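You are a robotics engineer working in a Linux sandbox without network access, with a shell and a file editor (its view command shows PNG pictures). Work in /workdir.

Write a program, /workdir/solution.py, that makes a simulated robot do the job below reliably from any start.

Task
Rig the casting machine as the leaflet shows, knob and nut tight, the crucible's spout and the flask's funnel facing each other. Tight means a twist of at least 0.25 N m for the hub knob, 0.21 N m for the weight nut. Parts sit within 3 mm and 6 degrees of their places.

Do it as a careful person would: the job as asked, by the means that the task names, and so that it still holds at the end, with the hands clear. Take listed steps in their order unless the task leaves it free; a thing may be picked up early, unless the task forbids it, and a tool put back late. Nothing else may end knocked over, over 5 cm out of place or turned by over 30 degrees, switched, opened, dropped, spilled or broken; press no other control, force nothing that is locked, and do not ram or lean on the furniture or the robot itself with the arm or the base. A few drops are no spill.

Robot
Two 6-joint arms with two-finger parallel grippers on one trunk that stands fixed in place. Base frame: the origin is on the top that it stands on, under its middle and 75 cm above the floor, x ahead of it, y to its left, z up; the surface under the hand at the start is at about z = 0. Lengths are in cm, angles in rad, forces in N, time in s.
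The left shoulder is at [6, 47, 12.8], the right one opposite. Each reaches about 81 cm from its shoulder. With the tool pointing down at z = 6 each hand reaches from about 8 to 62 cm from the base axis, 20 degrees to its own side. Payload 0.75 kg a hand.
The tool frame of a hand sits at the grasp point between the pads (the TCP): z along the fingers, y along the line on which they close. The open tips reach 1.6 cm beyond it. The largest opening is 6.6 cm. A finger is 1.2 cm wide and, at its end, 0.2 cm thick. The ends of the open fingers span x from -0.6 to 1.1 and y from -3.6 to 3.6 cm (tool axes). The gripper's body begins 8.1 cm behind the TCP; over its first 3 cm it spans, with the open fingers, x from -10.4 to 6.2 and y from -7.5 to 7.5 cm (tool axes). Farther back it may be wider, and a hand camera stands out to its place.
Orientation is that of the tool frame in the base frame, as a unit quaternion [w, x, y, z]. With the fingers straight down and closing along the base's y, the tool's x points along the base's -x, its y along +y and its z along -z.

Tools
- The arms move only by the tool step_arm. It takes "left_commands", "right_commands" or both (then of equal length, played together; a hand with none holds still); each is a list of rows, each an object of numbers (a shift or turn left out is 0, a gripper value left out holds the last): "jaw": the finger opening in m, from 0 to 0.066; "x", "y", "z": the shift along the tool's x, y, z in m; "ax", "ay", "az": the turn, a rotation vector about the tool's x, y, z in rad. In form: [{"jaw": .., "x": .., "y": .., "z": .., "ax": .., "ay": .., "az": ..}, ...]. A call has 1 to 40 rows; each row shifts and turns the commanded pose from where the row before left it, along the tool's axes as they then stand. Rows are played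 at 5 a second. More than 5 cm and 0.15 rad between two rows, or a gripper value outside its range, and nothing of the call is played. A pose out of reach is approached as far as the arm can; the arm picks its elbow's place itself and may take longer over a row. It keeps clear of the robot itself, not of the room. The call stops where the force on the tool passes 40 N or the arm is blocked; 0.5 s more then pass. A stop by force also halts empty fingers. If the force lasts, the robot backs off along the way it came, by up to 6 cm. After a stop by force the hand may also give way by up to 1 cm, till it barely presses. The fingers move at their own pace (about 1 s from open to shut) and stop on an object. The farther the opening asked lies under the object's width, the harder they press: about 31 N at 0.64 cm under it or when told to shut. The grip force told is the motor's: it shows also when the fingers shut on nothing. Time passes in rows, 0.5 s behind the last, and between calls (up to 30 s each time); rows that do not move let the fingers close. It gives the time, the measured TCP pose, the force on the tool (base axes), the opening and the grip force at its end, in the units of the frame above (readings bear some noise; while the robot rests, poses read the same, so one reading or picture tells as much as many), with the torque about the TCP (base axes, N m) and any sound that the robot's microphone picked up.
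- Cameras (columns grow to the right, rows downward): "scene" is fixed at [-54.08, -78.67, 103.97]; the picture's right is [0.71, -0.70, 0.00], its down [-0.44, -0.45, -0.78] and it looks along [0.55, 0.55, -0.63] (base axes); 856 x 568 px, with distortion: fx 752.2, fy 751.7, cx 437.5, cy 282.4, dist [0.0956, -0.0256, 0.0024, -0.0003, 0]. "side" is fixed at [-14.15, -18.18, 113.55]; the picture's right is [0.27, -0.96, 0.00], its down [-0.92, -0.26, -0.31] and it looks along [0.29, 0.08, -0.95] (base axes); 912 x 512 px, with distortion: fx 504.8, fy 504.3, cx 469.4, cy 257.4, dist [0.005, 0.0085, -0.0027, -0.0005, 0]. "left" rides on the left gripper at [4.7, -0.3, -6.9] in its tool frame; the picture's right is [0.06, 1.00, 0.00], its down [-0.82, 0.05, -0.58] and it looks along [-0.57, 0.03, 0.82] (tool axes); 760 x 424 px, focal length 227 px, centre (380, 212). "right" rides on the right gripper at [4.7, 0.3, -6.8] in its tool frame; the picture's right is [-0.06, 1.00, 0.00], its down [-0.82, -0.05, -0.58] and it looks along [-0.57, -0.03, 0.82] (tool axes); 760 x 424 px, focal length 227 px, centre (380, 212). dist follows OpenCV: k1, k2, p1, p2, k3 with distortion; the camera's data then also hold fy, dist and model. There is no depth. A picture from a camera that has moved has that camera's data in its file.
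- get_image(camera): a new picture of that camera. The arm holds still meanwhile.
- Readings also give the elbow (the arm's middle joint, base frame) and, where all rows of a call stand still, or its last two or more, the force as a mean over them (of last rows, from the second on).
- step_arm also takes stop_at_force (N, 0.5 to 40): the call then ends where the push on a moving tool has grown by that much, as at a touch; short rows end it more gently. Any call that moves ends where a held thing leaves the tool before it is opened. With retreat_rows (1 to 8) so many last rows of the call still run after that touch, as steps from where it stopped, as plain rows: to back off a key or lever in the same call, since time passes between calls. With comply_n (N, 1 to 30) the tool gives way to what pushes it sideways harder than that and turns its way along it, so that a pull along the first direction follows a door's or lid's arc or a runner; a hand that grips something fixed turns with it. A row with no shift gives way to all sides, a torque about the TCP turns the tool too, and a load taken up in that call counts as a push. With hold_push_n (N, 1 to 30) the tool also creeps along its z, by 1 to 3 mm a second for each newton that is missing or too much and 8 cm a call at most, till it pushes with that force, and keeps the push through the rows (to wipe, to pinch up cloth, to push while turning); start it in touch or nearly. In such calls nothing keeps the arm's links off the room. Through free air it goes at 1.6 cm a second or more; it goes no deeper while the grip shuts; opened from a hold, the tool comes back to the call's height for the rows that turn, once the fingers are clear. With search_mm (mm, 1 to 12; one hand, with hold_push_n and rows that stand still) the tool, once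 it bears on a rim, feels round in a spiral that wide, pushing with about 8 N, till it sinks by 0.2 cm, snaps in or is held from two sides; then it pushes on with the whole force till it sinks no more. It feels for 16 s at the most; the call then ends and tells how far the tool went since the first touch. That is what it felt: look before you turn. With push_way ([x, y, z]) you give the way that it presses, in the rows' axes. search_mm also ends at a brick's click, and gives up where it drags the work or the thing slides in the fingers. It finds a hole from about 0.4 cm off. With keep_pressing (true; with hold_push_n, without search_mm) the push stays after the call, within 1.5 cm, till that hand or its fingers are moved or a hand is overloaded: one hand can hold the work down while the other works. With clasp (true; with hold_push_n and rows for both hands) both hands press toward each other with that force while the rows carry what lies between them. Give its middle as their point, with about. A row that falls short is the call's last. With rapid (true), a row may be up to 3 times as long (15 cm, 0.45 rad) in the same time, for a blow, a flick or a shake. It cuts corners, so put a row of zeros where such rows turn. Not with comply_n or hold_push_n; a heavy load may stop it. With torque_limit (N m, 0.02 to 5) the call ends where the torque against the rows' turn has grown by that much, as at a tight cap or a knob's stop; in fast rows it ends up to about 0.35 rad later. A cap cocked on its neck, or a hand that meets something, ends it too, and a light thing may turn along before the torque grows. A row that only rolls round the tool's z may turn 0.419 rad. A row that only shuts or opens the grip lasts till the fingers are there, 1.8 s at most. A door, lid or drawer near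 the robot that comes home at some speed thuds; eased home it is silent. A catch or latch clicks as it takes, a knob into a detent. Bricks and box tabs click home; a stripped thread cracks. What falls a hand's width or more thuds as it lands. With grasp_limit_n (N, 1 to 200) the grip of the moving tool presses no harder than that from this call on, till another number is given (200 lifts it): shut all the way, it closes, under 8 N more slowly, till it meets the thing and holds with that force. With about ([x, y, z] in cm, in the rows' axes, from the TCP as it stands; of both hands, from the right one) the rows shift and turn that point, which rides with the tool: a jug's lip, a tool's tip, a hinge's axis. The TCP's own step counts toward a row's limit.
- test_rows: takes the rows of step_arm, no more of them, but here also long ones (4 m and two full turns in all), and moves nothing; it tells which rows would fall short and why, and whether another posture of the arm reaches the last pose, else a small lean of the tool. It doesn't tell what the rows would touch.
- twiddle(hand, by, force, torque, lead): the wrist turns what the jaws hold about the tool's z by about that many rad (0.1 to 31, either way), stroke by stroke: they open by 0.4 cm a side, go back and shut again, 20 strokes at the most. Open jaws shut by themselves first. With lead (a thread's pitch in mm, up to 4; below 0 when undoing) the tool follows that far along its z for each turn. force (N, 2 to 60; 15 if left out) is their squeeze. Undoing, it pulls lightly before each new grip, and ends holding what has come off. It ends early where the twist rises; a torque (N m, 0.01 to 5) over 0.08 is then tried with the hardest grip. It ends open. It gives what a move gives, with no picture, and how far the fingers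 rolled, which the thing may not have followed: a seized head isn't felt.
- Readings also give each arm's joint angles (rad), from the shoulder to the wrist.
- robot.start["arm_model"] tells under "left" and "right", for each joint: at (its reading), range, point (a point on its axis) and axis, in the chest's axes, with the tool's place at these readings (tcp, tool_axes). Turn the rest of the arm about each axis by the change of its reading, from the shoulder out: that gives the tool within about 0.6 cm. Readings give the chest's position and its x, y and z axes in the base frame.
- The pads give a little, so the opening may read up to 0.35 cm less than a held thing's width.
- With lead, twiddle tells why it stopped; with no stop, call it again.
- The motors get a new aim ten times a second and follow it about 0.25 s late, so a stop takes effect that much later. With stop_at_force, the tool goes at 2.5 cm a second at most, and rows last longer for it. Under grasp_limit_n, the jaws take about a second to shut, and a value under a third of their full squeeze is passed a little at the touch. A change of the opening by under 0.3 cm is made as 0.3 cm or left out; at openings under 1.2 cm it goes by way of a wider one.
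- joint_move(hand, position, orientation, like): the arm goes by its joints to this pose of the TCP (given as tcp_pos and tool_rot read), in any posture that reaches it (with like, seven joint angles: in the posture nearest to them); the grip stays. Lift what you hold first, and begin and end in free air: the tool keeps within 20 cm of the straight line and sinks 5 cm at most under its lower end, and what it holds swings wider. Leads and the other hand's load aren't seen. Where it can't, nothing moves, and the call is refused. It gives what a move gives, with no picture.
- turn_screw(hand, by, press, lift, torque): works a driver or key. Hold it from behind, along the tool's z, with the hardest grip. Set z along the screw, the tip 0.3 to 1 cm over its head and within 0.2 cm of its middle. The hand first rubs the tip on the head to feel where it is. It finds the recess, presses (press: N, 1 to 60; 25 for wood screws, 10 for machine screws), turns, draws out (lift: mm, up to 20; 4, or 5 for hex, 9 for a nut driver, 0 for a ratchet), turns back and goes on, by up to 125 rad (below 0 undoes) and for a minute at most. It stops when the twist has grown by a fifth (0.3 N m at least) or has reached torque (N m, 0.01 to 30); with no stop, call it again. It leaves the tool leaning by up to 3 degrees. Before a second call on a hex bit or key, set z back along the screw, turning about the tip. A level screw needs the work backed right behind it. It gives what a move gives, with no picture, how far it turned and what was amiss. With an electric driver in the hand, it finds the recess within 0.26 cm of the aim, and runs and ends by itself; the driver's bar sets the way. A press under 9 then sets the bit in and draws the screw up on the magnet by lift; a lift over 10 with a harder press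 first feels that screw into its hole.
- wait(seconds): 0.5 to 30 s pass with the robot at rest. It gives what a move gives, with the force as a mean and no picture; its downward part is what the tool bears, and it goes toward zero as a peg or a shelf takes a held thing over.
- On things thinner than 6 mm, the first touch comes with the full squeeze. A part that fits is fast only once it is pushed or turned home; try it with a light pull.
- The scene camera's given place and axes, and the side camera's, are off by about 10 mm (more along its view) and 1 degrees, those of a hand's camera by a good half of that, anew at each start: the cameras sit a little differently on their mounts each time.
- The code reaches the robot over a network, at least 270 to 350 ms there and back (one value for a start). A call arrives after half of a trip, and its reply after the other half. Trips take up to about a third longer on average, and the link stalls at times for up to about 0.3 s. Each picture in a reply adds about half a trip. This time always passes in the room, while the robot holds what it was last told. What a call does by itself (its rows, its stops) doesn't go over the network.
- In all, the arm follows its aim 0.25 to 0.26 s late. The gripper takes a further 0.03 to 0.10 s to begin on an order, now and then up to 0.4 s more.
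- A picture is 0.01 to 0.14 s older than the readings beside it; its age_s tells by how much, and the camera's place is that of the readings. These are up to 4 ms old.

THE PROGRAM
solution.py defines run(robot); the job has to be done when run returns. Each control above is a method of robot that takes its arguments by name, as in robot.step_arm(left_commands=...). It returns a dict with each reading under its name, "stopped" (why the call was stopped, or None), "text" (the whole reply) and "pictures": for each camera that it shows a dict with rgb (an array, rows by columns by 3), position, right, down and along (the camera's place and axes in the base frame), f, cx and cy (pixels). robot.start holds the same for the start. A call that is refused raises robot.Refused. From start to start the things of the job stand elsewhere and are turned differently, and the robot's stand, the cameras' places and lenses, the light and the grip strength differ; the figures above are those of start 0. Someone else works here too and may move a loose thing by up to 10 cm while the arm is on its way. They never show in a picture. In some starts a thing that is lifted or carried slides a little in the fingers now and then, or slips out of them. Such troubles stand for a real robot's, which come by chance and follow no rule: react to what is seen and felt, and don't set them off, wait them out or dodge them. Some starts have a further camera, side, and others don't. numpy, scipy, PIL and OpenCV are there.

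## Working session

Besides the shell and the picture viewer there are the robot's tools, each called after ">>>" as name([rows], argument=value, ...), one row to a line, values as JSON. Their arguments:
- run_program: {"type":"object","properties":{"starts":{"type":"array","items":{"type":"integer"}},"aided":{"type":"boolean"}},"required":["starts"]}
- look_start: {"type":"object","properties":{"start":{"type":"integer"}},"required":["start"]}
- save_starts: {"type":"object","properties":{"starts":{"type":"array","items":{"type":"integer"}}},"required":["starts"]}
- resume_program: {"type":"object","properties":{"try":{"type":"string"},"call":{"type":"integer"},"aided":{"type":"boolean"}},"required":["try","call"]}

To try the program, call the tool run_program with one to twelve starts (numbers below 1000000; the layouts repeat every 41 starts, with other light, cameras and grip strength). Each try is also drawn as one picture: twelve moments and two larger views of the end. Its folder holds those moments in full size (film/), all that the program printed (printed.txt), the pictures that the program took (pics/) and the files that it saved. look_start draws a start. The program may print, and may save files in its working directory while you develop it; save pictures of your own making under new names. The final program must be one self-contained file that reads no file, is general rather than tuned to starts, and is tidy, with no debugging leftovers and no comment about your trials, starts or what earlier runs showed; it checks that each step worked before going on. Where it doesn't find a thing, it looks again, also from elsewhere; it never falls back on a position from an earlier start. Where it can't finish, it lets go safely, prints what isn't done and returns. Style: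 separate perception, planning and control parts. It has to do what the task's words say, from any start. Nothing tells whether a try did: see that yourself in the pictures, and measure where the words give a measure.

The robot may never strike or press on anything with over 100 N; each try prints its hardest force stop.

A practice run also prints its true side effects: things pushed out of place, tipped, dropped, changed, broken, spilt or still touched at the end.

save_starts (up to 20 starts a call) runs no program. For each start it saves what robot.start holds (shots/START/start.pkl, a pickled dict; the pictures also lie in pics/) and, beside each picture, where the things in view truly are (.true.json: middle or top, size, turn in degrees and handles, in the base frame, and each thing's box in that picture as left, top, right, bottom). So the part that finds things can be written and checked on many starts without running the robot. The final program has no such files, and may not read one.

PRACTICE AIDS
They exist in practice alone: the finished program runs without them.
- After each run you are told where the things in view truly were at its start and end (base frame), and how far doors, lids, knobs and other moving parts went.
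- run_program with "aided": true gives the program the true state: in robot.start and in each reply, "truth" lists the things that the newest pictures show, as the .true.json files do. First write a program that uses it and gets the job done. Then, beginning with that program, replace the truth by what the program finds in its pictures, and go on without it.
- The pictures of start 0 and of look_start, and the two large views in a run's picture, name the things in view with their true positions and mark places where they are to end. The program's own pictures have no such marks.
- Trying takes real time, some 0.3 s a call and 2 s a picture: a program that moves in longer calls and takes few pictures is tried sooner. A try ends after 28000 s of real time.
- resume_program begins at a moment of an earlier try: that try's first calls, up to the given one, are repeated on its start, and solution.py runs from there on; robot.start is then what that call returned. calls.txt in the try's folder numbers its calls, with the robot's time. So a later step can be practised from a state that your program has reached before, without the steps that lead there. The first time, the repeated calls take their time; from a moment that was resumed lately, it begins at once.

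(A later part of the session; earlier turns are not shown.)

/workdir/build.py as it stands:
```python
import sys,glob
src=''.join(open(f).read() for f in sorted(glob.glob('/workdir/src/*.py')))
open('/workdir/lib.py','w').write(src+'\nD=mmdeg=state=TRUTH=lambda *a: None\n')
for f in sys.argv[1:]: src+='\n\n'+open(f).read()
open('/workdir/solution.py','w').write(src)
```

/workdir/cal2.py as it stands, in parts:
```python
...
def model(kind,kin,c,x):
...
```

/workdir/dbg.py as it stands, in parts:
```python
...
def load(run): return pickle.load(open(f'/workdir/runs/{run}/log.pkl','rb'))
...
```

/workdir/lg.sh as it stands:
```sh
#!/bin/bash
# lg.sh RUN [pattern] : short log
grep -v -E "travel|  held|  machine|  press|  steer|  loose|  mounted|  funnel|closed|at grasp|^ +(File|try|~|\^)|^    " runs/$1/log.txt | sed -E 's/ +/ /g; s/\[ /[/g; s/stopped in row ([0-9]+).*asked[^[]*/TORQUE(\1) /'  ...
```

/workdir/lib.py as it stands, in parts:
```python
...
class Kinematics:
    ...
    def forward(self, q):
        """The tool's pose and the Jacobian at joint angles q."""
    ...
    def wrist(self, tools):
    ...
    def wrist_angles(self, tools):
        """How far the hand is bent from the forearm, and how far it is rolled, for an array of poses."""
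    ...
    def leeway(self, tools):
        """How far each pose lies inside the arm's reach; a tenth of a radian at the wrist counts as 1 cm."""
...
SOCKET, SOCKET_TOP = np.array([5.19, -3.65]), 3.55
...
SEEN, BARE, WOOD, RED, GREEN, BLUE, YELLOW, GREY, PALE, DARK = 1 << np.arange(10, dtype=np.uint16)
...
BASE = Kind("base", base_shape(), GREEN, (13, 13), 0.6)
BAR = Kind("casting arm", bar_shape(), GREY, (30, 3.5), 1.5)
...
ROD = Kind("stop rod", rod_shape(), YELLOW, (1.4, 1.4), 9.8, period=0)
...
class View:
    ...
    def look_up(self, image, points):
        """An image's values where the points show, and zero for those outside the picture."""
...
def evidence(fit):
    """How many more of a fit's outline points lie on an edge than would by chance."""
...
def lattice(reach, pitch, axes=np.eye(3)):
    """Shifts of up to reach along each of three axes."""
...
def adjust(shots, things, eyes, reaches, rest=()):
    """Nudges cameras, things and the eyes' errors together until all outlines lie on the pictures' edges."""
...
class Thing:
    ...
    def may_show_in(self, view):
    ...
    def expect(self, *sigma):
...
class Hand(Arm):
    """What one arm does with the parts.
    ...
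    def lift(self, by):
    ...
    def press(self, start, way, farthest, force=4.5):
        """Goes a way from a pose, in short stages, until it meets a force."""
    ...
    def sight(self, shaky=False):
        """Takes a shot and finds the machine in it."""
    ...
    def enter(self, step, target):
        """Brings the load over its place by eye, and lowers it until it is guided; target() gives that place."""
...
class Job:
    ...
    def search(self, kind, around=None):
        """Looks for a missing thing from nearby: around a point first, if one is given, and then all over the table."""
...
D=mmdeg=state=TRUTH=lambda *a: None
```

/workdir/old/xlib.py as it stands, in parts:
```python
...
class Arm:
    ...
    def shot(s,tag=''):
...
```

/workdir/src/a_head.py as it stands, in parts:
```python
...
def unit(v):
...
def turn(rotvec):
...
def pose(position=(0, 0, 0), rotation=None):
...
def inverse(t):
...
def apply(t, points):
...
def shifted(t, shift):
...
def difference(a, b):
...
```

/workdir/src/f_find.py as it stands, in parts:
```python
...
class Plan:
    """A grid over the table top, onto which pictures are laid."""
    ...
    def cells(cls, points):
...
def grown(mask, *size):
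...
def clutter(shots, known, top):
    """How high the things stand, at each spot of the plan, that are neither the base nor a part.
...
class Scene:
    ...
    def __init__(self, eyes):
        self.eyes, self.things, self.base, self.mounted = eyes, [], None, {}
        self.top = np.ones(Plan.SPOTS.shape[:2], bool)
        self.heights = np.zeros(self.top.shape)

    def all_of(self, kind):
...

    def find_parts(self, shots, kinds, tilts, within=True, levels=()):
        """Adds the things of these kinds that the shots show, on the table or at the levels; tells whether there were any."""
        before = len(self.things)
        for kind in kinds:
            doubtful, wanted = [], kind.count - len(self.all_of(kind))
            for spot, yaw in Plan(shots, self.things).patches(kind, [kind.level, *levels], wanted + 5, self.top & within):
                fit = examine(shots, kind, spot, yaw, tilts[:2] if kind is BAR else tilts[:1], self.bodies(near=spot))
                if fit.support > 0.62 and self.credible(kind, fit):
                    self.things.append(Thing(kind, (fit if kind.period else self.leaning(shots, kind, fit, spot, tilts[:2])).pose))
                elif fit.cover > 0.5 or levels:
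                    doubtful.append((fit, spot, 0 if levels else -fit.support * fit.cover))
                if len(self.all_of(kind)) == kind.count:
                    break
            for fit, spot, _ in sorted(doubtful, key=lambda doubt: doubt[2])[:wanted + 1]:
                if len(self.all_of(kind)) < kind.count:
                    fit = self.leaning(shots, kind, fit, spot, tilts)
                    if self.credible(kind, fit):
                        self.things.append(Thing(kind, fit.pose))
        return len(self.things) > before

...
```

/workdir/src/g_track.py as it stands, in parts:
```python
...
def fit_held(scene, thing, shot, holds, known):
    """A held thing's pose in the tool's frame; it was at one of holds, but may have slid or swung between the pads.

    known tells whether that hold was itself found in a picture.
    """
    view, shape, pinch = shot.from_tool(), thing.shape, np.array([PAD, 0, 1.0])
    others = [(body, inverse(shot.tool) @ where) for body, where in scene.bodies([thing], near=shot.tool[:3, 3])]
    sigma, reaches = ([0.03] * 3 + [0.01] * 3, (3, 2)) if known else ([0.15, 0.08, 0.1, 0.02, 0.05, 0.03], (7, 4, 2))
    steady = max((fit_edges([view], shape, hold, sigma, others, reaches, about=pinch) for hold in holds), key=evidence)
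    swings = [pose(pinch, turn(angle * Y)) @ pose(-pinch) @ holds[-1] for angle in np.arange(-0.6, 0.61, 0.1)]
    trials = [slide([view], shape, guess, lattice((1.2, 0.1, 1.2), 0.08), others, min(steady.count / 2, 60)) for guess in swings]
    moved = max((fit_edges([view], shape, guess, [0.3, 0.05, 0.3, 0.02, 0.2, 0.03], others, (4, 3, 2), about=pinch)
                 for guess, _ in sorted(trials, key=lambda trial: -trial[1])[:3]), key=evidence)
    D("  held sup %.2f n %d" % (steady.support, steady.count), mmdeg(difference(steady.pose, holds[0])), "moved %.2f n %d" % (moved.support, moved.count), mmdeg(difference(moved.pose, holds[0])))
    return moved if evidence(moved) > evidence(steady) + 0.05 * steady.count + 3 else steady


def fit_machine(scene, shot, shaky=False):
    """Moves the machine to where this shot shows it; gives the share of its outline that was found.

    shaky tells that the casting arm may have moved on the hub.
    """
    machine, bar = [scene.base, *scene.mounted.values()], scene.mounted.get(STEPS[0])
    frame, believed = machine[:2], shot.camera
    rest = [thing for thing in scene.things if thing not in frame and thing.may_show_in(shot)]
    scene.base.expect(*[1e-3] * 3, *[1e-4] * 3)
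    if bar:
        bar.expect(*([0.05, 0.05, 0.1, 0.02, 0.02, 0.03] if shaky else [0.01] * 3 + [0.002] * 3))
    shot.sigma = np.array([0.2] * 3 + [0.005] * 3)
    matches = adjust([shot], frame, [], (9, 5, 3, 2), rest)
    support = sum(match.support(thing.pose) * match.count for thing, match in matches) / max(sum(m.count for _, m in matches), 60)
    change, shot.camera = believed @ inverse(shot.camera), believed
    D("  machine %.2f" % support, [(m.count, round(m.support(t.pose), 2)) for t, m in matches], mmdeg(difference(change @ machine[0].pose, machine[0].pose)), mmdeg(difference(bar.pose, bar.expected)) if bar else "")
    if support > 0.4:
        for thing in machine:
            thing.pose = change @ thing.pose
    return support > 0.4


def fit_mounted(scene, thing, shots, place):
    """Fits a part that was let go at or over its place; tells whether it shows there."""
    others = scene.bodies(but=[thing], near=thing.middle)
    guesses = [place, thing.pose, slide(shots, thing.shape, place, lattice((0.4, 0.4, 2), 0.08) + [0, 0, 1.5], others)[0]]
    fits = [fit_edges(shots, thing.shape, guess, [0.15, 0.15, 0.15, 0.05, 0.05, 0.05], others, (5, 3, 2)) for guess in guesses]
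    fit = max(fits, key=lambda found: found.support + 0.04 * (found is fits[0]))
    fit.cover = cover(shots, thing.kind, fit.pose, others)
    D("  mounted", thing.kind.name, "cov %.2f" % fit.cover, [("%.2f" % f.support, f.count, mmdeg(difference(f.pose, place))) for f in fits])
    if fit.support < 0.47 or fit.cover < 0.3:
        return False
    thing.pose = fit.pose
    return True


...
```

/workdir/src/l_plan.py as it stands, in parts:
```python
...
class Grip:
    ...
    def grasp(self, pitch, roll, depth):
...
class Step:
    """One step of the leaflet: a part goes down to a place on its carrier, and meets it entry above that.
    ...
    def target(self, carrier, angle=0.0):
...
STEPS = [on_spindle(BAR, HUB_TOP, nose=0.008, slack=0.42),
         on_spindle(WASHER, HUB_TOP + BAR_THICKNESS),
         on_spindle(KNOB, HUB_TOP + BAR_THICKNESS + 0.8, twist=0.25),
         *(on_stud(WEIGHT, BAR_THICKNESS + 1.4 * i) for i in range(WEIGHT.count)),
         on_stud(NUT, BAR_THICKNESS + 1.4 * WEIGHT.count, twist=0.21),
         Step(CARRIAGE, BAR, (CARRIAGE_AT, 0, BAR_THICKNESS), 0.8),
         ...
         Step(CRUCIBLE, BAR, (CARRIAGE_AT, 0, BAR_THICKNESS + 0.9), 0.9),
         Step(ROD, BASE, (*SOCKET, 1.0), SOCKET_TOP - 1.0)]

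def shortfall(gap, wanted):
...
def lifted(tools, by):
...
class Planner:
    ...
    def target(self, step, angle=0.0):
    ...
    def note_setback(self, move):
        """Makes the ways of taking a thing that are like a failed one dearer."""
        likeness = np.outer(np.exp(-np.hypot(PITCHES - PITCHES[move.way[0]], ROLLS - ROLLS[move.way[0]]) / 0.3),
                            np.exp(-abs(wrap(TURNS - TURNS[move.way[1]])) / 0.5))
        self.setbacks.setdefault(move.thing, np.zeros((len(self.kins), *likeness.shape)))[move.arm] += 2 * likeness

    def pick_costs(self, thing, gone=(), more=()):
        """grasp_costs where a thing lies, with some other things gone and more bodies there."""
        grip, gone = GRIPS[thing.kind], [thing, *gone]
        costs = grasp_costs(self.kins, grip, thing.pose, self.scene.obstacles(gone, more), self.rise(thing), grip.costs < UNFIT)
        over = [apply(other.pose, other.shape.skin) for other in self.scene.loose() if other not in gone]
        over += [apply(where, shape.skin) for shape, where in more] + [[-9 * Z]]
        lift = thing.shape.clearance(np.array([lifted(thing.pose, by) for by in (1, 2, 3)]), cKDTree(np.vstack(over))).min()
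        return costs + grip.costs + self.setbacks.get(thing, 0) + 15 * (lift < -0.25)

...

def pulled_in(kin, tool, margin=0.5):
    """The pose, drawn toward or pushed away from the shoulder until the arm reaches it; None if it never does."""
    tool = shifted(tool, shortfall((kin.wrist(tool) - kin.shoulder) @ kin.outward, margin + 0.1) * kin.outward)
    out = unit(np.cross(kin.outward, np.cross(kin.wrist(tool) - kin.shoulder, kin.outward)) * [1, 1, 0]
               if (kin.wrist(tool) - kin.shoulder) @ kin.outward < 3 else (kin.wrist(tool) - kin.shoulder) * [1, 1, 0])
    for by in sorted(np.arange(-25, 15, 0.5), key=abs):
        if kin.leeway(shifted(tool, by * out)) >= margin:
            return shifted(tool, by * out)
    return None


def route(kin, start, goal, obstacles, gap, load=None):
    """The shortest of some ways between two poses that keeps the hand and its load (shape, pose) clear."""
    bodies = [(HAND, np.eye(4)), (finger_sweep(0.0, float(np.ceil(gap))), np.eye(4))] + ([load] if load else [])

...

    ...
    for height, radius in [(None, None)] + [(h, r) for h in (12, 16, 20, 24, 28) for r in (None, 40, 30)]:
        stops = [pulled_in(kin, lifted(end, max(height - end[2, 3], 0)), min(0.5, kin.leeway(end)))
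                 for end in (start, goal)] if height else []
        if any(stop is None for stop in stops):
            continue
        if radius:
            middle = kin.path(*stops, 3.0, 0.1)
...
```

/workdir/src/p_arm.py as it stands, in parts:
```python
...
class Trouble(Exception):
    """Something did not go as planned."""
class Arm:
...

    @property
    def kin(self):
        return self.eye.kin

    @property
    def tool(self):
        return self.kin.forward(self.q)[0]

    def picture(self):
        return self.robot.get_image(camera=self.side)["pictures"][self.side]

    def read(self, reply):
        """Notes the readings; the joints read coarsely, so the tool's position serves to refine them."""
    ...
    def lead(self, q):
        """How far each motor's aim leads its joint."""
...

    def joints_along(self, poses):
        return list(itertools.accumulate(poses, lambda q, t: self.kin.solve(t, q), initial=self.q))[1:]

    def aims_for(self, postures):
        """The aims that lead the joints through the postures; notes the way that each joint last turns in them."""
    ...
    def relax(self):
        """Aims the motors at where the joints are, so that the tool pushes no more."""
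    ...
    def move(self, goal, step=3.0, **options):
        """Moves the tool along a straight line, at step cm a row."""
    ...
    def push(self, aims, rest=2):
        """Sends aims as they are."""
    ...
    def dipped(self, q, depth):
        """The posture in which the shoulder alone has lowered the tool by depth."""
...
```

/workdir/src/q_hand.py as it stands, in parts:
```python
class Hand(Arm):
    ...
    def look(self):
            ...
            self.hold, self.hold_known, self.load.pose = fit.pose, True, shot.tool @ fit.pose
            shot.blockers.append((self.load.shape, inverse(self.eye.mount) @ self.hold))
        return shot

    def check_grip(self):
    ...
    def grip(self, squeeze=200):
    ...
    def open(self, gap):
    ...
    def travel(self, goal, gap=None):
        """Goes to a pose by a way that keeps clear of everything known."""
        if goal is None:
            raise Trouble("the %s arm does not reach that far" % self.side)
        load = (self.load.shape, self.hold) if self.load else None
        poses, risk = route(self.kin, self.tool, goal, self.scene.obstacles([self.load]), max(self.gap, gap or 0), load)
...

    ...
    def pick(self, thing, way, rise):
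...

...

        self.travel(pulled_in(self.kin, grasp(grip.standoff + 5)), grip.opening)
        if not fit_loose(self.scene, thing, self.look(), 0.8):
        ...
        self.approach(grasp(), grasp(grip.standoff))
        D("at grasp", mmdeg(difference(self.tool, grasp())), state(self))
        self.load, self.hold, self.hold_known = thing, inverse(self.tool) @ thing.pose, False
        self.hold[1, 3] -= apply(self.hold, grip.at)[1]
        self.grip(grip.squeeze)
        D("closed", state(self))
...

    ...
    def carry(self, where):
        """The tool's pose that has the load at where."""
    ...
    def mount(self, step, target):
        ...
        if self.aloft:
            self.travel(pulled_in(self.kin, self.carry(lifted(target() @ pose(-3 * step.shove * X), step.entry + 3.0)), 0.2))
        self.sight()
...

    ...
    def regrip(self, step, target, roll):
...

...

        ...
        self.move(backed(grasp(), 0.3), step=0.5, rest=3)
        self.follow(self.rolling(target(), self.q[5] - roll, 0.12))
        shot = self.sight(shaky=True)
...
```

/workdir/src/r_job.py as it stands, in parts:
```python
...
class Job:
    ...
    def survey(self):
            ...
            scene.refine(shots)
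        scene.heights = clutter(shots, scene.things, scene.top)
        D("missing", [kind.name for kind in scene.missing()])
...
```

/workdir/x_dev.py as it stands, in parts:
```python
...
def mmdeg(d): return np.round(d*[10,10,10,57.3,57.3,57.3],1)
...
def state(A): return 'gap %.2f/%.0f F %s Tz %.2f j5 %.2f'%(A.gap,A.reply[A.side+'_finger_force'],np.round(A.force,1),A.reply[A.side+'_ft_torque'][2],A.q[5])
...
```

```bash
cd /workdir && cp -r src old/src_026 && python3 - <<'E'
import re
def sub(f,a,b,n=1):
    s=open('src/'+f).read(); assert s.count(a)>=1,(f,a); assert n!=1 or s.count(a)==1,(f,a,s.count(a)); open('src/'+f,'w').write(s.replace(a,b))
# 1 signed roll
sub('q_hand.py','self.q[5]','self.roll',0)
sub('p_arm.py','''    def picture(self):''','''    @property
    def roll(self):
        """How far the wrist is rolled; it falls as the tool turns clockwise."""
        return self.model.wrist_angles(self.model.forward(self.q)[0])[1]

    def picture(self):''')
# 2 rod
sub('l_plan.py','Step(ROD, BASE, (*SOCKET, 1.0), SOCKET_TOP - 1.0)','Step(ROD, BASE, (*SOCKET, 0.8), SOCKET_TOP - 0.8)')
# 3 threshold
sub('g_track.py','''    return moved if evidence(moved) > evidence(steady) + 0.05 * steady.count + 3 else steady''',
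'''    doubt = 0.08 + 0.1 * min(np.linalg.norm(difference(moved.pose, steady.pose)[:3]) / 0.3, 1)
    return moved if evidence(moved) > evidence(steady) + doubt * steady.count + 3 else steady''')
# 4 unseen
sub('f_find.py','''        self.heights = np.zeros(self.top.shape)
''','''        self.heights, self.unseen = np.zeros(self.top.shape), np.zeros_like(self.top)
''')
sub('f_find.py','''    def find_parts(self, shots''','''    def find_clutter(self, shots):
        """Maps what else stands on the table; the room under a raised casting arm counts as taken until it is seen."""
        self.heights = clutter(shots, self.things, self.top)
        for bar in self.all_of(BAR):
            under = apply(bar.pose, lattice((16, 2.6, 0), 0.25) + 1.8 * X)
            under = under[under[:, 2] > self.heights[Plan.cells(under)] + 0.3]
            self.heights[Plan.cells(under)], self.unseen[Plan.cells(under)] = np.minimum(under[:, 2], 1.2), True

    def watch(self, shot):
        """Frees the spots not seen so far at which a shot shows the bare table."""
        if self.unseen.any():
            spots = np.pad(Plan.SPOTS[self.unseen], ((0, 0), (0, 1)), constant_values=0.3)
            spots = spots[shot.look_up(~grown((shot.colours & BARE) == 0, 6, 6), spots)]
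            self.heights[Plan.cells(spots)], self.unseen[Plan.cells(spots)] = 0, False

    def find_parts(self, shots''')
sub('r_job.py','scene.heights = clutter(shots, scene.things, scene.top)','scene.find_clutter(shots)')
sub('q_hand.py','''inverse(self.eye.mount) @ self.hold))
        return shot''','''inverse(self.eye.mount) @ self.hold))
        self.scene.watch(shot)
        return shot''')
sub('l_plan.py','self.setbacks.setdefault(move.thing, ','self.setbacks.setdefault(move.thing.kind, ')
sub('l_plan.py','self.setbacks.get(thing, 0)','self.setbacks.get(thing.kind, 0)')
sub('q_hand.py','''        D("at grasp", mmdeg(difference(self.tool, grasp())), state(self))
''','''        D("at grasp", mmdeg(difference(self.tool, grasp())), state(self))
        if (inverse(self.tool) @ grasp())[2, 3] > 0.55:
            raise Trouble("the fingers do not get down to the %s" % thing.kind.name)
''')
# 5 pulled_in
s=open('src/l_plan.py').read(); i=s.index('def pulled_in'); j=s.index('def route')
s=s[:i]+'''def pulled_in(kin, tool, safe):
    """A pose near tool that the arm reaches about as well as the pose safe.

    It is drawn toward or pushed away from the shoulder for that, and if need be toward safe.
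    """
    margin = min(0.5, kin.leeway(safe))
    for share in (0, 0.3, 0.6):
        near = shifted(tool, share * (safe - tool)[:3, 3])
        near = shifted(near, shortfall((kin.wrist(near) - kin.shoulder) @ kin.outward, margin + 0.1) * kin.outward)
        out = kin.wrist(near) - kin.shoulder
        out = unit((np.cross(kin.outward, np.cross(out, kin.outward)) if out @ kin.outward < 3 else out) * [1, 1, 0])
        options = np.array([shifted(near, by * out) for by in sorted(np.arange(-25, 15, 0.5), key=abs)])
        options = options[kin.leeway(options) >= margin]
        if len(options):
            return options[0]
    return safe


'''+s[j:]
open('src/l_plan.py','w').write(s)
sub('l_plan.py','''        stops = [pulled_in(kin, lifted(end, max(height - end[2, 3], 0)), min(0.5, kin.leeway(end)))
                 for end in (start, goal)] if height else []
        if any(stop is None for stop in stops):
            continue
''','''        stops = [pulled_in(kin, lifted(end, max(height - end[2, 3], 0)), end) for end in (start, goal)] if height else []
''')
sub('q_hand.py','''        if goal is None:
            raise Trouble("the %s arm does not reach that far" % self.side)
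''','')
sub('q_hand.py','pulled_in(self.kin, grasp(grip.standoff + 5))','pulled_in(self.kin, grasp(grip.standoff + 5), grasp(grip.standoff))')
sub('q_hand.py','''            self.travel(pulled_in(self.kin, self.carry(lifted(target() @ pose(-3 * step.shove * X), step.entry + 3.0)), 0.2))''',
'''            over = self.carry(lifted(target() @ pose(-3 * step.shove * X), step.entry + 2.0))
            self.travel(pulled_in(self.kin, lifted(over, 1.0), over))''')
# reach guard
sub('p_arm.py','''    def joints_along(self, poses):
''','''    def joints_along(self, poses):
        if self.kin.leeway(np.array(poses)).min() < min(0, self.kin.leeway(self.tool)) - 0.5:
            raise Trouble("the %s arm does not reach that far" % self.side)
''')
# 6 fit_machine
s=open('src/g_track.py').read(); i=s.index('    machine, bar = ['); j=s.index('def fit_mounted')
s=s[:i]+'''    machine, bar, believed = [scene.base, *scene.mounted.values()], scene.mounted.get(STEPS[0]), shot.camera
    shot.sigma = np.array([0.2] * 3 + [0.005] * 3)
    for frame in (machine[:2], machine):
        for thing in frame:
            shift, lean = (1e-3, 1e-4) if thing is scene.base else (0.07, 0.025) if shaky and thing is bar else (0.01, 0.002)
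            thing.expect(*[shift] * 3, *[lean] * 3)
        matches = adjust([shot], frame, [], (9, 5, 3, 2), [thing for thing in scene.things if thing not in frame and thing.may_show_in(shot)])
        support = sum(match.support(thing.pose) * match.count for thing, match in matches) / max(sum(m.count for _, m in matches), 60)
        change, shot.camera = believed @ inverse(shot.camera), believed
        D("  machine %.2f" % support, [(m.count, round(m.support(t.pose), 2)) for t, m in matches], mmdeg(difference(change @ machine[0].pose, machine[0].pose)), mmdeg(difference(bar.pose, bar.expected)) if bar else "")
        if support > 0.4:
            for thing in machine:
                thing.pose = change @ thing.pose
            return True
    return False


'''+s[j:]
s=s.replace('"""Moves the machine to where this shot shows it; gives the share of its outline that was found.','"""Moves the machine to where this shot shows its base and arm, or else its other parts; tells whether it does.')
open('src/g_track.py','w').write(s)
E
```

```text
(no output)
```

```bash
cd /workdir && cat > x_ledge.py <<'E'
class Done(BaseException): pass
def wig(self,amp,decay=1.0):
    roll, nod = amp * np.eye(6)[3] / np.sin(self.kin.wrist_angles(self.tool)[0]), amp * np.eye(6)[4]
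    self.push([self.aim + share * way*decay**k for k,way in enumerate((nod, roll, 0.7 * (nod + roll), 0.7 * (nod - roll)))
               for share in (0.5, 1, 0.5, 0, -0.5, -1, -0.5, 0)])
def seat_x(self,step,target):
    rng=np.random.default_rng(int(abs(self.q[0])*1e6)%1000); ledge=1.65 if step.kind is BAR else 0.45
    def H(): return self.load.pose[2,3]-target()[2,3]
    def place(nose,h,side=0.0): return lifted(target()@pose(side*X,turn(-nose*Y)),h)
    n=0; k0=rng.integers(3); s0=rng.integers(3)
    for trial in range(12):
        v=(trial+k0)%3; big=0.025 if step.kind is BAR else 0.04
        nose,side=[(step.nose,0),(big,-0.15),(big,0)][v]
        if self.kin.leeway(self.carry(place(nose,ledge)))<0.3: break
        jit=np.r_[rng.normal(0,0.05,2),0]
        if trial:
            self.move(self.carry(lifted(place(0,0),max(H(),0)+0.1)),step=0.15,touching=True)
            self.move(self.carry(place(0,ledge+1.1)),step=0.25,touching=True); self.sight()
        if H()>step.entry-0.15:
            D('X out',step.kind.name)
            self.lift(1.0); self.sight()
            if not self.enter(step,target): break
        h0=self.hold
        self.press(shifted(self.carry(place(nose,H(),side)),jit),-Z,H()-ledge+0.95,force=4.0); self.sight()
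        ok=H()<ledge-0.2
        D('XP',step.kind.name,self.side,v,int(ok),mmdeg(difference(self.load.pose,target())),'pivot %.1f'%mmdeg(difference(self.hold,h0))[4],state(self))
        for again in range(3):
            if ok or H()>ledge+0.3: break
            s=(n+s0)%3; n+=1; h0=self.hold
            self.ways=np.zeros(6)
            self.push([self.dipped(self.q,0.3)+self.lead(self.q)])
            f=self.force[2]
            wig(self,*[(0.012,1),(0.025,1),(0.04,0.85)][s])
            f2=self.force[2]; self.sight(); h1=H()
            self.press(self.carry(place(step.nose,H())),-Z,0.7,force=2.5); self.sight()
            ok=H()<ledge-0.2
            D('XS',step.kind.name,self.side,s,int(ok),'h %.1f'%(10*h1),mmdeg(difference(self.load.pose,target())),'pivot %.1f'%mmdeg(difference(self.hold,h0))[4],'F %.1f %.1f'%(f,f2))
    if step.kind is not BAR: raise Done()
    return old_seat(self,step,target)
old_seat=Hand.seat; Hand.seat=seat_x
old_main=main
def main(robot):
    try: old_main(robot)
    except Done: pass
E
python3 build.py x_dev.py x_ledge.py
```

```text
(no output)
```

>>> run_program(starts=[4,1,11,0,10,3], aided=true)

```text
start 4: the program ran to its end; ended at 686 s after 329 calls; force stops 0; side effects: caster arm is still touched; caster washer is still touched; picture: runs/027_start4/film.png
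truly, at the start (base frame, cm): casting arm middle [17.6, -4.1, 4.9], turned -73.0 degrees; thick washer middle [41.4, 5.0, 0.4], turned -89.0 degrees; counterweight middle [40.1, 12.7, 0.7], turned 25.0 degrees; counterweight middle [8.7, 31.9, 0.7], turned -91.0 degrees; counterweight middle [36.4, 44.6, 0.7], turned -136.0 degrees; stop rod middle [40.5, 32.0, 6.0], turned -90.0 degrees; flask cradle middle [30.8, -41.9, 1.4], turned 81.0 degrees; plaster flask middle [40.1, -11.2, 2.5], turned 0.0 degrees; crucible carriage middle [19.4, -28.3, 0.9], turned 94.0 degrees; crucible middle [38.0, -21.6, 1.9], turned 32.0 degrees; hub knob middle [36.3, 26.4, 2.1], turned -171.0 degrees; weight nut middle [19.6, 29.9, 1.8], turned 177.0 degrees; arm rest middle [16.6, 4.4, 0.6], turned -77.0 degrees; flask chock middle [29.5, -23.0, 1.2], turned -90.0 degrees; casting machine leaflet middle [56.1, -4.0, 13.3], turned -91.0 degrees; stepped stick middle [32.0, -51.5, 8.0], turned -90.0 degrees
truly, at the end (base frame, cm): casting arm middle [32.6, -0.3, 9.9], turned -89.0 degrees; thick washer middle [32.5, 1.4, 7.9], turned -23.0 degrees; counterweight middle [40.1, 12.7, 0.7], turned 25.0 degrees; counterweight middle [8.7, 31.9, 0.7], turned -91.0 degrees; counterweight middle [36.4, 44.6, 0.7], turned -136.0 degrees; stop rod middle [40.5, 32.0, 6.0], turned -90.0 degrees; flask cradle middle [30.8, -41.9, 1.4], turned 81.0 degrees; plaster flask middle [40.1, -11.2, 2.5], turned 0.0 degrees; crucible carriage middle [19.4, -28.3, 0.9], turned 94.0 degrees; crucible middle [38.0, -21.6, 1.9], turned 32.0 degrees; hub knob middle [36.3, 26.4, 2.1], turned -171.0 degrees; weight nut middle [19.6, 29.9, 1.8], turned 177.0 degrees; arm rest middle [16.6, 4.4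, 0.6], turned -77.0 degrees; casting machine leaflet middle [56.1, -4.0, 13.3], turned -91.0 degrees; flask chock middle [29.5, -23.0, 1.2], turned -90.0 degrees; stepped stick middle [32.0, -51.5, 8.0], turned -90.0 degrees
calls 329 cpu 24 MB 257

start 1: the program ran to its end; ended at 504 s after 233 calls; force stops 0; side effects: none; picture: runs/027_start1/film.png
truly, at the start (base frame, cm): casting arm middle [19.5, -11.1, 4.4], turned 63.0 degrees; thick washer middle [26.0, 35.2, 0.4], turned -73.0 degrees; counterweight middle [14.5, 22.8, 0.7], turned 4.0 degrees; counterweight middle [45.9, 21.1, 1.7], turned -7.0 degrees; counterweight middle [24.9, 18.1, 1.7], turned 104.0 degrees; stop rod middle [45.5, 27.0, 6.0], turned -90.0 degrees; flask cradle middle [23.0, -34.8, 1.4], turned -120.0 degrees; plaster flask middle [43.6, -23.1, 2.5], turned -138.0 degrees; crucible carriage middle [46.6, -32.4, 0.9], turned -70.0 degrees; crucible middle [45.6, -12.6, 1.9], turned -52.0 degrees; hub knob middle [32.4, 34.8, 1.1], turned -3.0 degrees; weight nut middle [41.4, 41.0, 0.8], turned -110.0 degrees; flask chock middle [34.5, -28.0, 1.2], turned -90.0 degrees; arm rest middle [23.1, -11.1, 0.6], turned -102.0 degrees; weight board middle [35.5, 23.5, 1.5], turned -90.0 degrees; casting machine leaflet middle [61.9, -3.5, 13.3], turned -90.0 degrees
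truly, at the end (base frame, cm): casting arm middle [20.4, -69.3, 3.7], turned 85.0 degrees; thick washer middle [26.0, 35.2, 0.4], turned -73.0 degrees; counterweight middle [14.5, 22.8, 0.7], turned 4.0 degrees; counterweight middle [45.9, 21.1, 1.7], turned -7.0 degrees; counterweight middle [24.9, 18.1, 1.7], turned 104.0 degrees; stop rod middle [45.5, 27.0, 6.0], turned -90.0 degrees; flask cradle middle [23.0, -34.8, 1.4], turned -120.0 degrees; plaster flask middle [35.5, -40.6, 2.5], turned -180.0 degrees; crucible carriage middle [46.6, -32.4, 0.9], turned -70.0 degrees; crucible middle [45.6, -12.6, 1.9], turned -52.0 degrees; hub knob middle [32.4, 34.8, 1.1], turned -3.0 degrees; weight nut middle [41.4, 41.0, 0.8], turned -110.0 degrees; end knob middle [29.5, -56.5, 2.0], turned -90.0 degrees; stepped stick middle [37.0, -56.5, 8.0], turned -90.0 degrees; stick board middle [33.5, -56.5, 1.0], turned -90.0 degrees; weight board middle [35.5, 23.5, 1.5], turned -90.0 degrees
Trouble: the right arm does not reach that far
Trouble: the right arm was held up (out of reach)
Trouble: the right arm was held up (out of reach)
Trouble: the right arm was held up (out of reach)
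Trouble: the right arm was held up (out of reach)
Trouble: the right arm was held up (out of reach)
Trouble: the right arm was held up (out of reach)
Trouble: the right arm was held up (out of reach)
Not mounted: casting arm, washer, hub knob, weight, weight, weight, weight nut, carriage, cradle, flask, crucible, stop rod
calls 233 cpu 22 MB 273

start 11: the program ran to its end; ended at 1841 s after 875 calls; force stops 0; side effects: caster arm is still touched; caster washer is still touched; picture: runs/027_start11/film.png
truly, at the start (base frame, cm): casting arm middle [43.2, -20.0, 4.1], turned -85.0 degrees; thick washer middle [14.4, 7.6, 0.4], turned 70.0 degrees; counterweight middle [32.9, 16.5, 0.7], turned 18.0 degrees; counterweight middle [45.4, 10.7, 0.7], turned 113.0 degrees; counterweight middle [46.2, 19.3, 0.7], turned 136.0 degrees; stop rod middle [52.6, 36.0, 6.0], turned -86.0 degrees; flask cradle middle [26.0, -41.8, 1.4], turned 146.0 degrees; plaster flask middle [27.7, 1.5, 2.5], turned -75.0 degrees; crucible carriage middle [11.8, -15.0, 0.9], turned -150.0 degrees; crucible middle [32.8, -12.9, 1.9], turned -121.0 degrees; hub knob middle [14.9, 15.9, 1.1], turned -80.0 degrees; weight nut middle [37.8, 39.2, 1.0], turned 24.0 degrees; arm rest middle [23.0, 1.5, 0.6], turned -90.0 degrees; stepped stick middle [37.0, -51.5, 8.0], turned -90.0 degrees; flask chock middle [34.5, -23.0, 1.2], turned -90.0 degrees; end knob middle [29.5, -51.5, 2.0], turned -90.0 degrees
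truly, at the end (base frame, cm): casting arm middle [37.5, -0.3, 9.9], turned -89.0 degrees; thick washer middle [37.5, 1.4, 7.9], turned -156.0 degrees; counterweight middle [32.9, 16.5, 0.7], turned 18.0 degrees; counterweight middle [45.4, 10.7, 0.7], turned 113.0 degrees; counterweight middle [46.2, 19.3, 0.7], turned 136.0 degrees; stop rod middle [52.6, 36.0, 6.0], turned -86.0 degrees; flask cradle middle [26.0, -41.8, 1.4], turned 146.0 degrees; plaster flask middle [27.7, 1.5, 2.5], turned -75.0 degrees; crucible carriage middle [11.8, -15.0, 0.9], turned -150.0 degrees; crucible middle [23.1, -23.5, 1.9], turned 3.0 degrees; hub knob middle [14.9, 15.9, 1.1], turned -80.0 degrees; weight nut middle [37.8, 39.2, 1.0], turned 24.0 degrees; arm rest middle [23.0, 1.5, 0.6], turned -90.0 degrees; casting machine leaflet middle [61.7, 0.7, 13.3], turned -91.0 degrees; flask chock middle [34.5, -23.0, 1.2], turned -90.0 degrees; stepped stick middle [37.0, -51.5, 8.0], turned -90.0 degrees
Trouble: the right arm does not reach that far
Trouble: the right arm does not reach that far
Trouble: the right arm does not reach that far
calls 875 cpu 48 MB 279

start 0: the program ran to its end; ended at 775 s after 372 calls; force stops 0; side effects: caster washer is still touched; picture: runs/027_start0/film.png
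truly, at the start (base frame, cm): casting arm middle [30.5, -2.2, 4.9], turned -170.0 degrees; thick washer middle [45.6, 34.0, 1.4], turned 72.0 degrees; counterweight middle [30.8, 18.3, 0.7], turned -105.0 degrees; counterweight middle [13.7, 21.7, 0.7], turned -9.0 degrees; counterweight middle [38.4, 37.1, 1.7], turned 7.0 degrees; stop rod middle [44.2, 39.7, 6.0], turned -97.0 degrees; flask cradle middle [2.3, -12.3, 1.4], turned -60.0 degrees; plaster flask middle [27.4, -14.1, 2.5], turned -104.0 degrees; crucible carriage middle [46.3, -34.6, 0.9], turned 40.0 degrees; crucible middle [43.9, -16.0, 1.9], turned 21.0 degrees; hub knob middle [28.8, 30.5, 1.5], turned 110.0 degrees; weight nut middle [30.4, 10.9, 1.2], turned 88.0 degrees; flask chock middle [34.5, -18.0, 1.2], turned -90.0 degrees; arm rest middle [21.9, 5.7, 0.6], turned -82.0 degrees; weight board middle [33.8, 37.5, 1.5], turned -97.0 degrees; casting machine leaflet middle [61.4, -1.6, 13.3], turned -90.0 degrees
truly, at the end (base frame, cm): casting arm middle [37.5, 4.7, 9.9], turned -90.0 degrees; thick washer middle [37.6, 6.5, 7.9], turned -129.0 degrees; counterweight middle [30.8, 18.3, 0.7], turned -105.0 degrees; counterweight middle [13.7, 21.7, 0.7], turned -9.0 degrees; counterweight middle [38.4, 37.1, 1.7], turned 7.0 degrees; stop rod middle [44.2, 39.7, 6.0], turned -97.0 degrees; flask cradle middle [2.3, -12.3, 1.4], turned -60.0 degrees; plaster flask middle [27.4, -14.1, 2.5], turned -104.0 degrees; crucible carriage middle [46.3, -34.6, 0.9], turned 40.0 degrees; crucible middle [43.9, -16.0, 1.9], turned 21.0 degrees; hub knob middle [28.8, 30.5, 1.5], turned 110.0 degrees; weight nut middle [30.4, 10.9, 1.2], turned 88.0 degrees; arm rest middle [21.9, 5.7,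 0.6], turned -82.0 degrees; casting machine leaflet middle [61.4, -1.6, 13.3], turned -90.0 degrees; flask chock middle [34.5, -18.0, 1.2], turned -90.0 degrees; stepped stick middle [37.0, -46.5, 8.0], turned -90.0 degrees
calls 372 cpu 28 MB 261

start 10: the program ran to its end; ended at 891 s after 422 calls; force stops 0; side effects: caster arm is still touched; caster washer is still touched; picture: runs/027_start10/film.png
truly, at the start (base frame, cm): casting arm middle [27.2, 20.9, 3.7], turned 180.0 degrees; thick washer middle [52.8, 42.0, 0.4], turned -8.0 degrees; counterweight middle [29.0, -4.0, 0.7], turned -134.0 degrees; counterweight middle [52.9, 33.8, 0.7], turned -142.0 degrees; counterweight middle [14.5, 32.6, 0.7], turned -41.0 degrees; stop rod middle [45.5, 37.0, 6.0], turned -90.0 degrees; flask cradle middle [27.1, -33.5, 1.4], turned -174.0 degrees; plaster flask middle [27.0, 7.4, 2.5], turned 59.0 degrees; crucible carriage middle [42.3, -29.6, 0.9], turned -160.0 degrees; crucible middle [46.2, -17.9, 1.9], turned 3.0 degrees; hub knob middle [21.7, 27.2, 1.2], turned -93.0 degrees; weight nut middle [32.5, 45.3, 0.8], turned 143.0 degrees; flask chock middle [34.5, -18.0, 1.2], turned -90.0 degrees; arm rest middle [22.9, 6.5, 0.6], turned -90.0 degrees; weight board middle [35.5, 33.5, 1.5], turned -90.0 degrees; casting machine leaflet middle [62.0, 4.2, 13.3], turned -89.0 degrees
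truly, at the end (base frame, cm): casting arm middle [37.5, 4.7, 9.9], turned -89.0 degrees; thick washer middle [37.6, 6.5, 7.8], turned -112.0 degrees; counterweight middle [29.0, -4.0, 0.7], turned -134.0 degrees; counterweight middle [52.9, 33.8, 0.7], turned -142.0 degrees; counterweight middle [14.5, 32.6, 0.7], turned -41.0 degrees; stop rod middle [45.5, 37.0, 6.0], turned -90.0 degrees; flask cradle middle [27.1, -33.5, 1.4], turned -174.0 degrees; plaster flask middle [27.0, 7.4, 2.5], turned 59.0 degrees; crucible carriage middle [42.3, -29.6, 0.9], turned -160.0 degrees; crucible middle [46.2, -17.9, 1.9], turned 3.0 degrees; hub knob middle [21.7, 27.2, 1.2], turned -93.0 degrees; weight nut middle [32.5, 45.3, 0.8], turned 143.0 degrees; arm rest middle [22.9, 6.5, 0.6], turned -90.0 degrees; casting machine leaflet middle [62.0, 4.2, 13.3], turned -89.0 degrees; flask chock middle [34.5, -18.0, 1.2], turned -90.0 degrees; stepped stick middle [37.0, -46.5, 8.0], turned -90.0 degrees
calls 422 cpu 26 MB 259

start 3: the program ran to its end; ended at 890 s after 415 calls; force stops 0; side effects: caster arm is still touched; caster washer is still touched; picture: runs/027_start3/film.png
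truly, at the start (base frame, cm): casting arm middle [23.5, -11.2, 4.3], turned 96.0 degrees; thick washer middle [45.3, 8.2, 0.4], turned 155.0 degrees; counterweight middle [15.9, 29.1, 0.7], turned 102.0 degrees; counterweight middle [53.7, 21.5, 0.7], turned 81.0 degrees; counterweight middle [33.2, 11.0, 0.7], turned -56.0 degrees; stop rod middle [46.5, 26.7, 6.0], turned -93.0 degrees; flask cradle middle [35.2, -40.4, 1.4], turned -20.0 degrees; plaster flask middle [44.1, -23.3, 2.5], turned -73.0 degrees; crucible carriage middle [13.0, -31.6, 0.9], turned -89.0 degrees; crucible middle [43.4, -10.5, 1.9], turned -180.0 degrees; hub knob middle [44.6, 36.7, 1.1], turned 81.0 degrees; weight nut middle [23.6, 12.3, 0.8], turned 36.0 degrees; flask chock middle [34.5, -28.0, 1.2], turned -90.0 degrees; arm rest middle [26.8, -5.6, 0.6], turned -69.0 degrees; weight board middle [36.3, 23.7, 1.5], turned -93.0 degrees; casting machine leaflet middle [61.9, -5.0, 13.3], turned -91.0 degrees
truly, at the end (base frame, cm): casting arm middle [37.5, -5.3, 9.9], turned -90.0 degrees; thick washer middle [37.5, -3.6, 7.9], turned -146.0 degrees; counterweight middle [15.9, 29.1, 0.7], turned 102.0 degrees; counterweight middle [53.7, 21.5, 0.7], turned 81.0 degrees; counterweight middle [33.2, 11.0, 0.7], turned -56.0 degrees; stop rod middle [46.5, 26.7, 6.0], turned -93.0 degrees; flask cradle middle [35.2, -40.4, 1.4], turned -20.0 degrees; plaster flask middle [44.1, -23.3, 2.5], turned -73.0 degrees; crucible carriage middle [13.0, -31.6, 0.9], turned -89.0 degrees; crucible middle [43.4, -10.5, 1.9], turned -180.0 degrees; hub knob middle [44.6, 36.7, 1.1], turned 81.0 degrees; weight nut middle [23.6, 12.3, 0.8], turned 36.0 degrees; arm rest middle [26.8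, -5.6, 0.6], turned -69.0 degrees; casting machine leaflet middle [61.9, -5.0, 13.3], turned -91.0 degrees; flask chock middle [34.5, -28.0, 1.2], turned -90.0 degrees; weight board middle [36.3, 23.7, 1.5], turned -93.0 degrees
calls 415 cpu 27 MB 273
```

```bash
cd /workdir; cat > xl.py <<'E'
import sys,re,collections,glob
st=collections.defaultdict(list)
for f in glob.glob('runs/%s_start*/log.txt'%sys.argv[1]):
    for l in open(f):
        m=re.search(r'(XP|XS) (casting arm|washer) (\w+) (\d) (\d).*pivot (\S+)',l)
        if m: st[(m[2],m[1],m[4],m[3])].append((int(m[5]),float(m[6])))
for k in sorted(st): v=st[k]; print(k,sum(a for a,_ in v),'/',len(v),'pivot',[b for _,b in v][:14])
E
python3 xl.py 027; grep -E "XP|XS|X out" runs/027_start1/log.txt | sed -E 's/ +/ /g; s/\[ /[/g' | cut -c1-130; ./lg.sh 027_start1 170 | tail -12
```

```text
('casting arm', 'XP', '0', 'left') 6 / 8 pivot [-0.0, -0.0, -0.1, -0.1, -1.0, -0.0, -0.0, -0.0]
('casting arm', 'XP', '0', 'right') 7 / 16 pivot [6.2, 4.8, 0.0, 0.8, 6.5, -0.0, -0.0, -0.0, -1.1, 1.9, 0.0, 3.3, 1.0, 0.0]
('casting arm', 'XP', '1', 'left') 4 / 8 pivot [-2.1, -2.5, -0.2, -0.2, -0.0, -5.1, -0.0, -0.0]
('casting arm', 'XP', '1', 'right') 10 / 16 pivot [1.1, 0.5, 0.0, -0.0, -0.1, 1.2, -0.0, -0.1, -0.2, -1.0, 0.2, 0.1, 0.8, 1.4]
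('casting arm', 'XP', '2', 'left') 4 / 8 pivot [-0.0, -7.5, -0.1, -0.1, -6.2, -3.6, -0.0, -0.2]
('casting arm', 'XP', '2', 'right') 10 / 14 pivot [0.0, 0.1, 1.4, 0.1, -0.0, 0.0, -0.0, -0.4, 0.1, 0.0, 0.2, 4.7, 0.0, 0.0]
('casting arm', 'XS', '0', 'left') 2 / 5 pivot [-1.9, -0.7, -0.2, 0.0, -0.0]
('casting arm', 'XS', '0', 'right') 3 / 10 pivot [0.9, 0.0, 1.3, 0.8, -0.2, -0.0, -0.2, 2.7, 0.5, 6.9]
('casting arm', 'XS', '1', 'left') 3 / 5 pivot [1.1, -1.8, 0.0, 0.0, 0.0]
('casting arm', 'XS', '1', 'right') 5 / 10 pivot [0.1, 4.9, 1.3, -1.2, 7.7, -0.0, 0.1, 1.6, 0.5, 0.5]
('casting arm', 'XS', '2', 'left') 4 / 5 pivot [0.5, 0.8, -3.8, 0.0, 0.1]
('casting arm', 'XS', '2', 'right') 5 / 9 pivot [0.0, 0.3, 1.1, 2.5, -3.8, -0.1, 1.2, 0.3, 0.5]
('washer', 'XP', '0', 'left') 6 / 20 pivot [-0.1, -0.0, -0.1, 0.1, 0.0, 0.0, 0.2, -0.1, -0.0, 0.5, 0.1, 0.1, 0.0, 0.0]
('washer', 'XP', '1', 'left') 13 / 20 pivot [-0.0, -0.1, -0.1, -0.0, 0.3, 0.6, 0.7, 0.4, -0.3, -0.5, -0.3, -0.3, -0.1, -0.1]
('washer', 'XP', '2', 'left') 11 / 20 pivot [-0.0, 0.0, -0.1, -0.0, 0.2, 0.6, 0.6, 0.3, -0.3, -0.5, -0.4, -0.4, -0.1, -0.1]
('washer', 'XS', '0', 'left') 1 / 21 pivot [-0.1, -0.1, -0.3, -0.2, -0.3, 0.4, 0.5, 0.6, 0.6, 0.1, -0.1, -0.1, 0.1, -0.1]
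('washer', 'XS', '1', 'left') 4 / 23 pivot [-0.4, -0.1, -0.2, -0.3, -0.4, -0.8, 0.4, 0.6, 0.3, 0.4, 0.7, -0.1, -0.0, -0.1]
('washer', 'XS', '2', 'left') 10 / 24 pivot [-0.2, -0.1, -0.4, -0.3, -0.6, -0.5, 1.0, 0.5, 0.5, 0.2, 0.4, 0.4, -0.0, 0.0]
[109] XP casting arm right 0 0 [0.2 0.3 16.1 0.5 -0.3 -0.3] pivot 1.0 gap 3.58/29 F [-1.1 -3.5 4.9] Tz 0.07 j5 2.57
[115] XS casting arm right 1 1 h 16.1 [-0.5 -0.1 10.9 -0.3 0.1 -0.1] pivot 0.5 F -3.5 -0.2
[122] XP casting arm right 1 0 [0.1 0.5 16. -0.1 -0.3 -0.1] pivot 1.4 gap 3.58/30 F [-1. -3.1 3.3] Tz 0.07 j5 2.58
[128] XS casting arm right 2 1 h 14.3 [-0.6 0.2 7.1 -0.1 0.1 0. ] pivot 0.3 F -1.2 -2.5
[135] XP casting arm right 2 0 [0.2 0.4 16.3 3.2 -0.5 0.2] pivot 4.7 gap 3.58/29 F [-1.9 -3.7 4.8] Tz 0.13 j5 2.58
[140] XS casting arm right 0 0 h 16.3 [0.2 -0.1 16. 0.1 -0.2 -0.1] pivot 0.5 F -3.6 -1.4
[145] XS casting arm right 1 0 h 16.1 [0.3 0. 16. 0.6 -0.1 0. ] pivot 0.5 F -1.9 -2.2
[151] XS casting arm right 2 1 h 12.8 [-0. 0.1 1.6 -0.4 -0.4 -0.1] pivot 0.5 F -0.5 -3.4
[159] XP casting arm right 0 1 [0.1 0. 4.1 -0.6 -0.1 0.2] pivot 0.0 gap 3.58/30 F [0.3 -0.8 -3. ] Tz 0.01 j5 2.60
[167] XP casting arm right 1 1 [0.1 -0.1 4.2 -1.7 0.1 0.2] pivot 0.0 gap 3.58/29 F [-1.9 -4.5 -0.7] Tz 0.06 j5 2.60
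[176] XP casting arm right 2 1 [0. -0.1 4.7 -1.5 -0.2 0.3] pivot 0.0 gap 3.58/29 F [-1.4 -2.8 -2.2] Tz 0.03 j5 2.60
[184] XP casting arm right 0 1 [0. 0.2 4. -0.4 -0.2 0.3] pivot 0.1 gap 3.58/29 F [-1.1 -2.2 -2.3] Tz 0.07 j5 2.60
[192] XP casting arm right 1 1 [0.1 -0.2 3.2 -1.5 -0.1 0.3] pivot 0.0 gap 3.58/29 F [-1. -2.7 -1.9] Tz 0.10 j5 2.60
[200] XP casting arm right 2 1 [-0. -0.1 4.4 -1.4 0.1 0.7] pivot 0.0 gap 3.58/30 F [-0.8 -2.2 -2. ] Tz 0.01 j5 2.60
[207] XP casting arm right 0 0 [0.4 0.2 16.4 4.6 0.1 0.6] pivot 4.7 gap 3.58/28 F [-2.2 -3.5 3.4] Tz 0.09 j5 2.59
[213] XS casting arm right 0 0 h 16.4 [0.4 0.3 16.5 5.7 -0.1 0.3] pivot 6.9 F -2.9 1.1
[192] XP casting arm right 1 1 [0.1 -0.2 3.2 -1.5 -0.1 0.3] pivot 0.0 gap 3.58/29 F [-1. -2.7 -1.9] Tz 0.10 j5 2.60
[200] XP casting arm right 2 1 [-0. -0.1 4.4 -1.4 0.1 0.7] pivot 0.0 gap 3.58/30 F [-0.8 -2.2 -2. ] Tz 0.01 j5 2.60
[207] XP casting arm right 0 0 [0.4 0.2 16.4 4.6 0.1 0.6] pivot 4.7 gap 3.58/28 F [-2.2 -3.5 3.4] Tz 0.09 j5 2.59
[213] XS casting arm right 0 0 h 16.4 [0.4 0.3 16.5 5.7 -0.1 0.3] pivot 6.9 F -2.9 1.1
[216] TROUBLE the right arm does not reach that far ['gap 6.60/0 F [-0.6 -0.4 -1.2] Tz 0.01 j5 0.10', 'gap 3.58/29 F [-0.7 0.9 5. ] Tz 0.08 j5 2.58']
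[220] TROUBLE the right arm was held up (out of reach) ['gap 6.60/0 F [-0.6 -0.4 -1.2] Tz 0.01 j5 0.10', 'gap 3.60/29 F [-0.3 1.7 -5.2] Tz -0.01 j5 -2.54']
[222] TROUBLE the right arm was held up (out of reach) ['gap 6.60/0 F [-0.6 -0.4 -1.2] Tz 0.01 j5 0.10', 'gap 3.60/29 F [0.5 0. -5.6] Tz -0.03 j5 -2.54']
[225] TROUBLE the right arm was held up (out of reach) ['gap 6.60/0 F [-0.6 -0.4 -1.2] Tz 0.01 j5 0.10', 'gap 3.60/29 F [-0.2 0.7 -5.6] Tz 0.02 j5 -2.53']
[230] TROUBLE the right arm was held up (out of reach) ['gap 6.60/0 F [-0.6 -0.4 -1.2] Tz 0.01 j5 0.10', 'gap 6.60/0 F [1.2 -0.5 0.2] Tz -0.03 j5 -2.52']
[231] TROUBLE the right arm was held up (out of reach) ['gap 6.60/0 F [-0.6 -0.4 -1.2] Tz 0.01 j5 0.10', 'gap 6.60/0 F [-0.8 0.4 -1.8] Tz -0.03 j5 -2.52']
[232] TROUBLE the right arm was held up (out of reach) ['gap 6.60/0 F [-0.6 -0.4 -1.2] Tz 0.01 j5 0.10', 'gap 6.60/0 F [0.5 -0.1 -1.5] Tz -0.01 j5 -2.52']
[233] TROUBLE the right arm was held up (out of reach) ['gap 6.60/0 F [-0.6 -0.4 -1.2] Tz 0.01 j5 0.10', 'gap 6.60/0 F [1. 0.2 -0.9] Tz -0.03 j5 -2.52']
```

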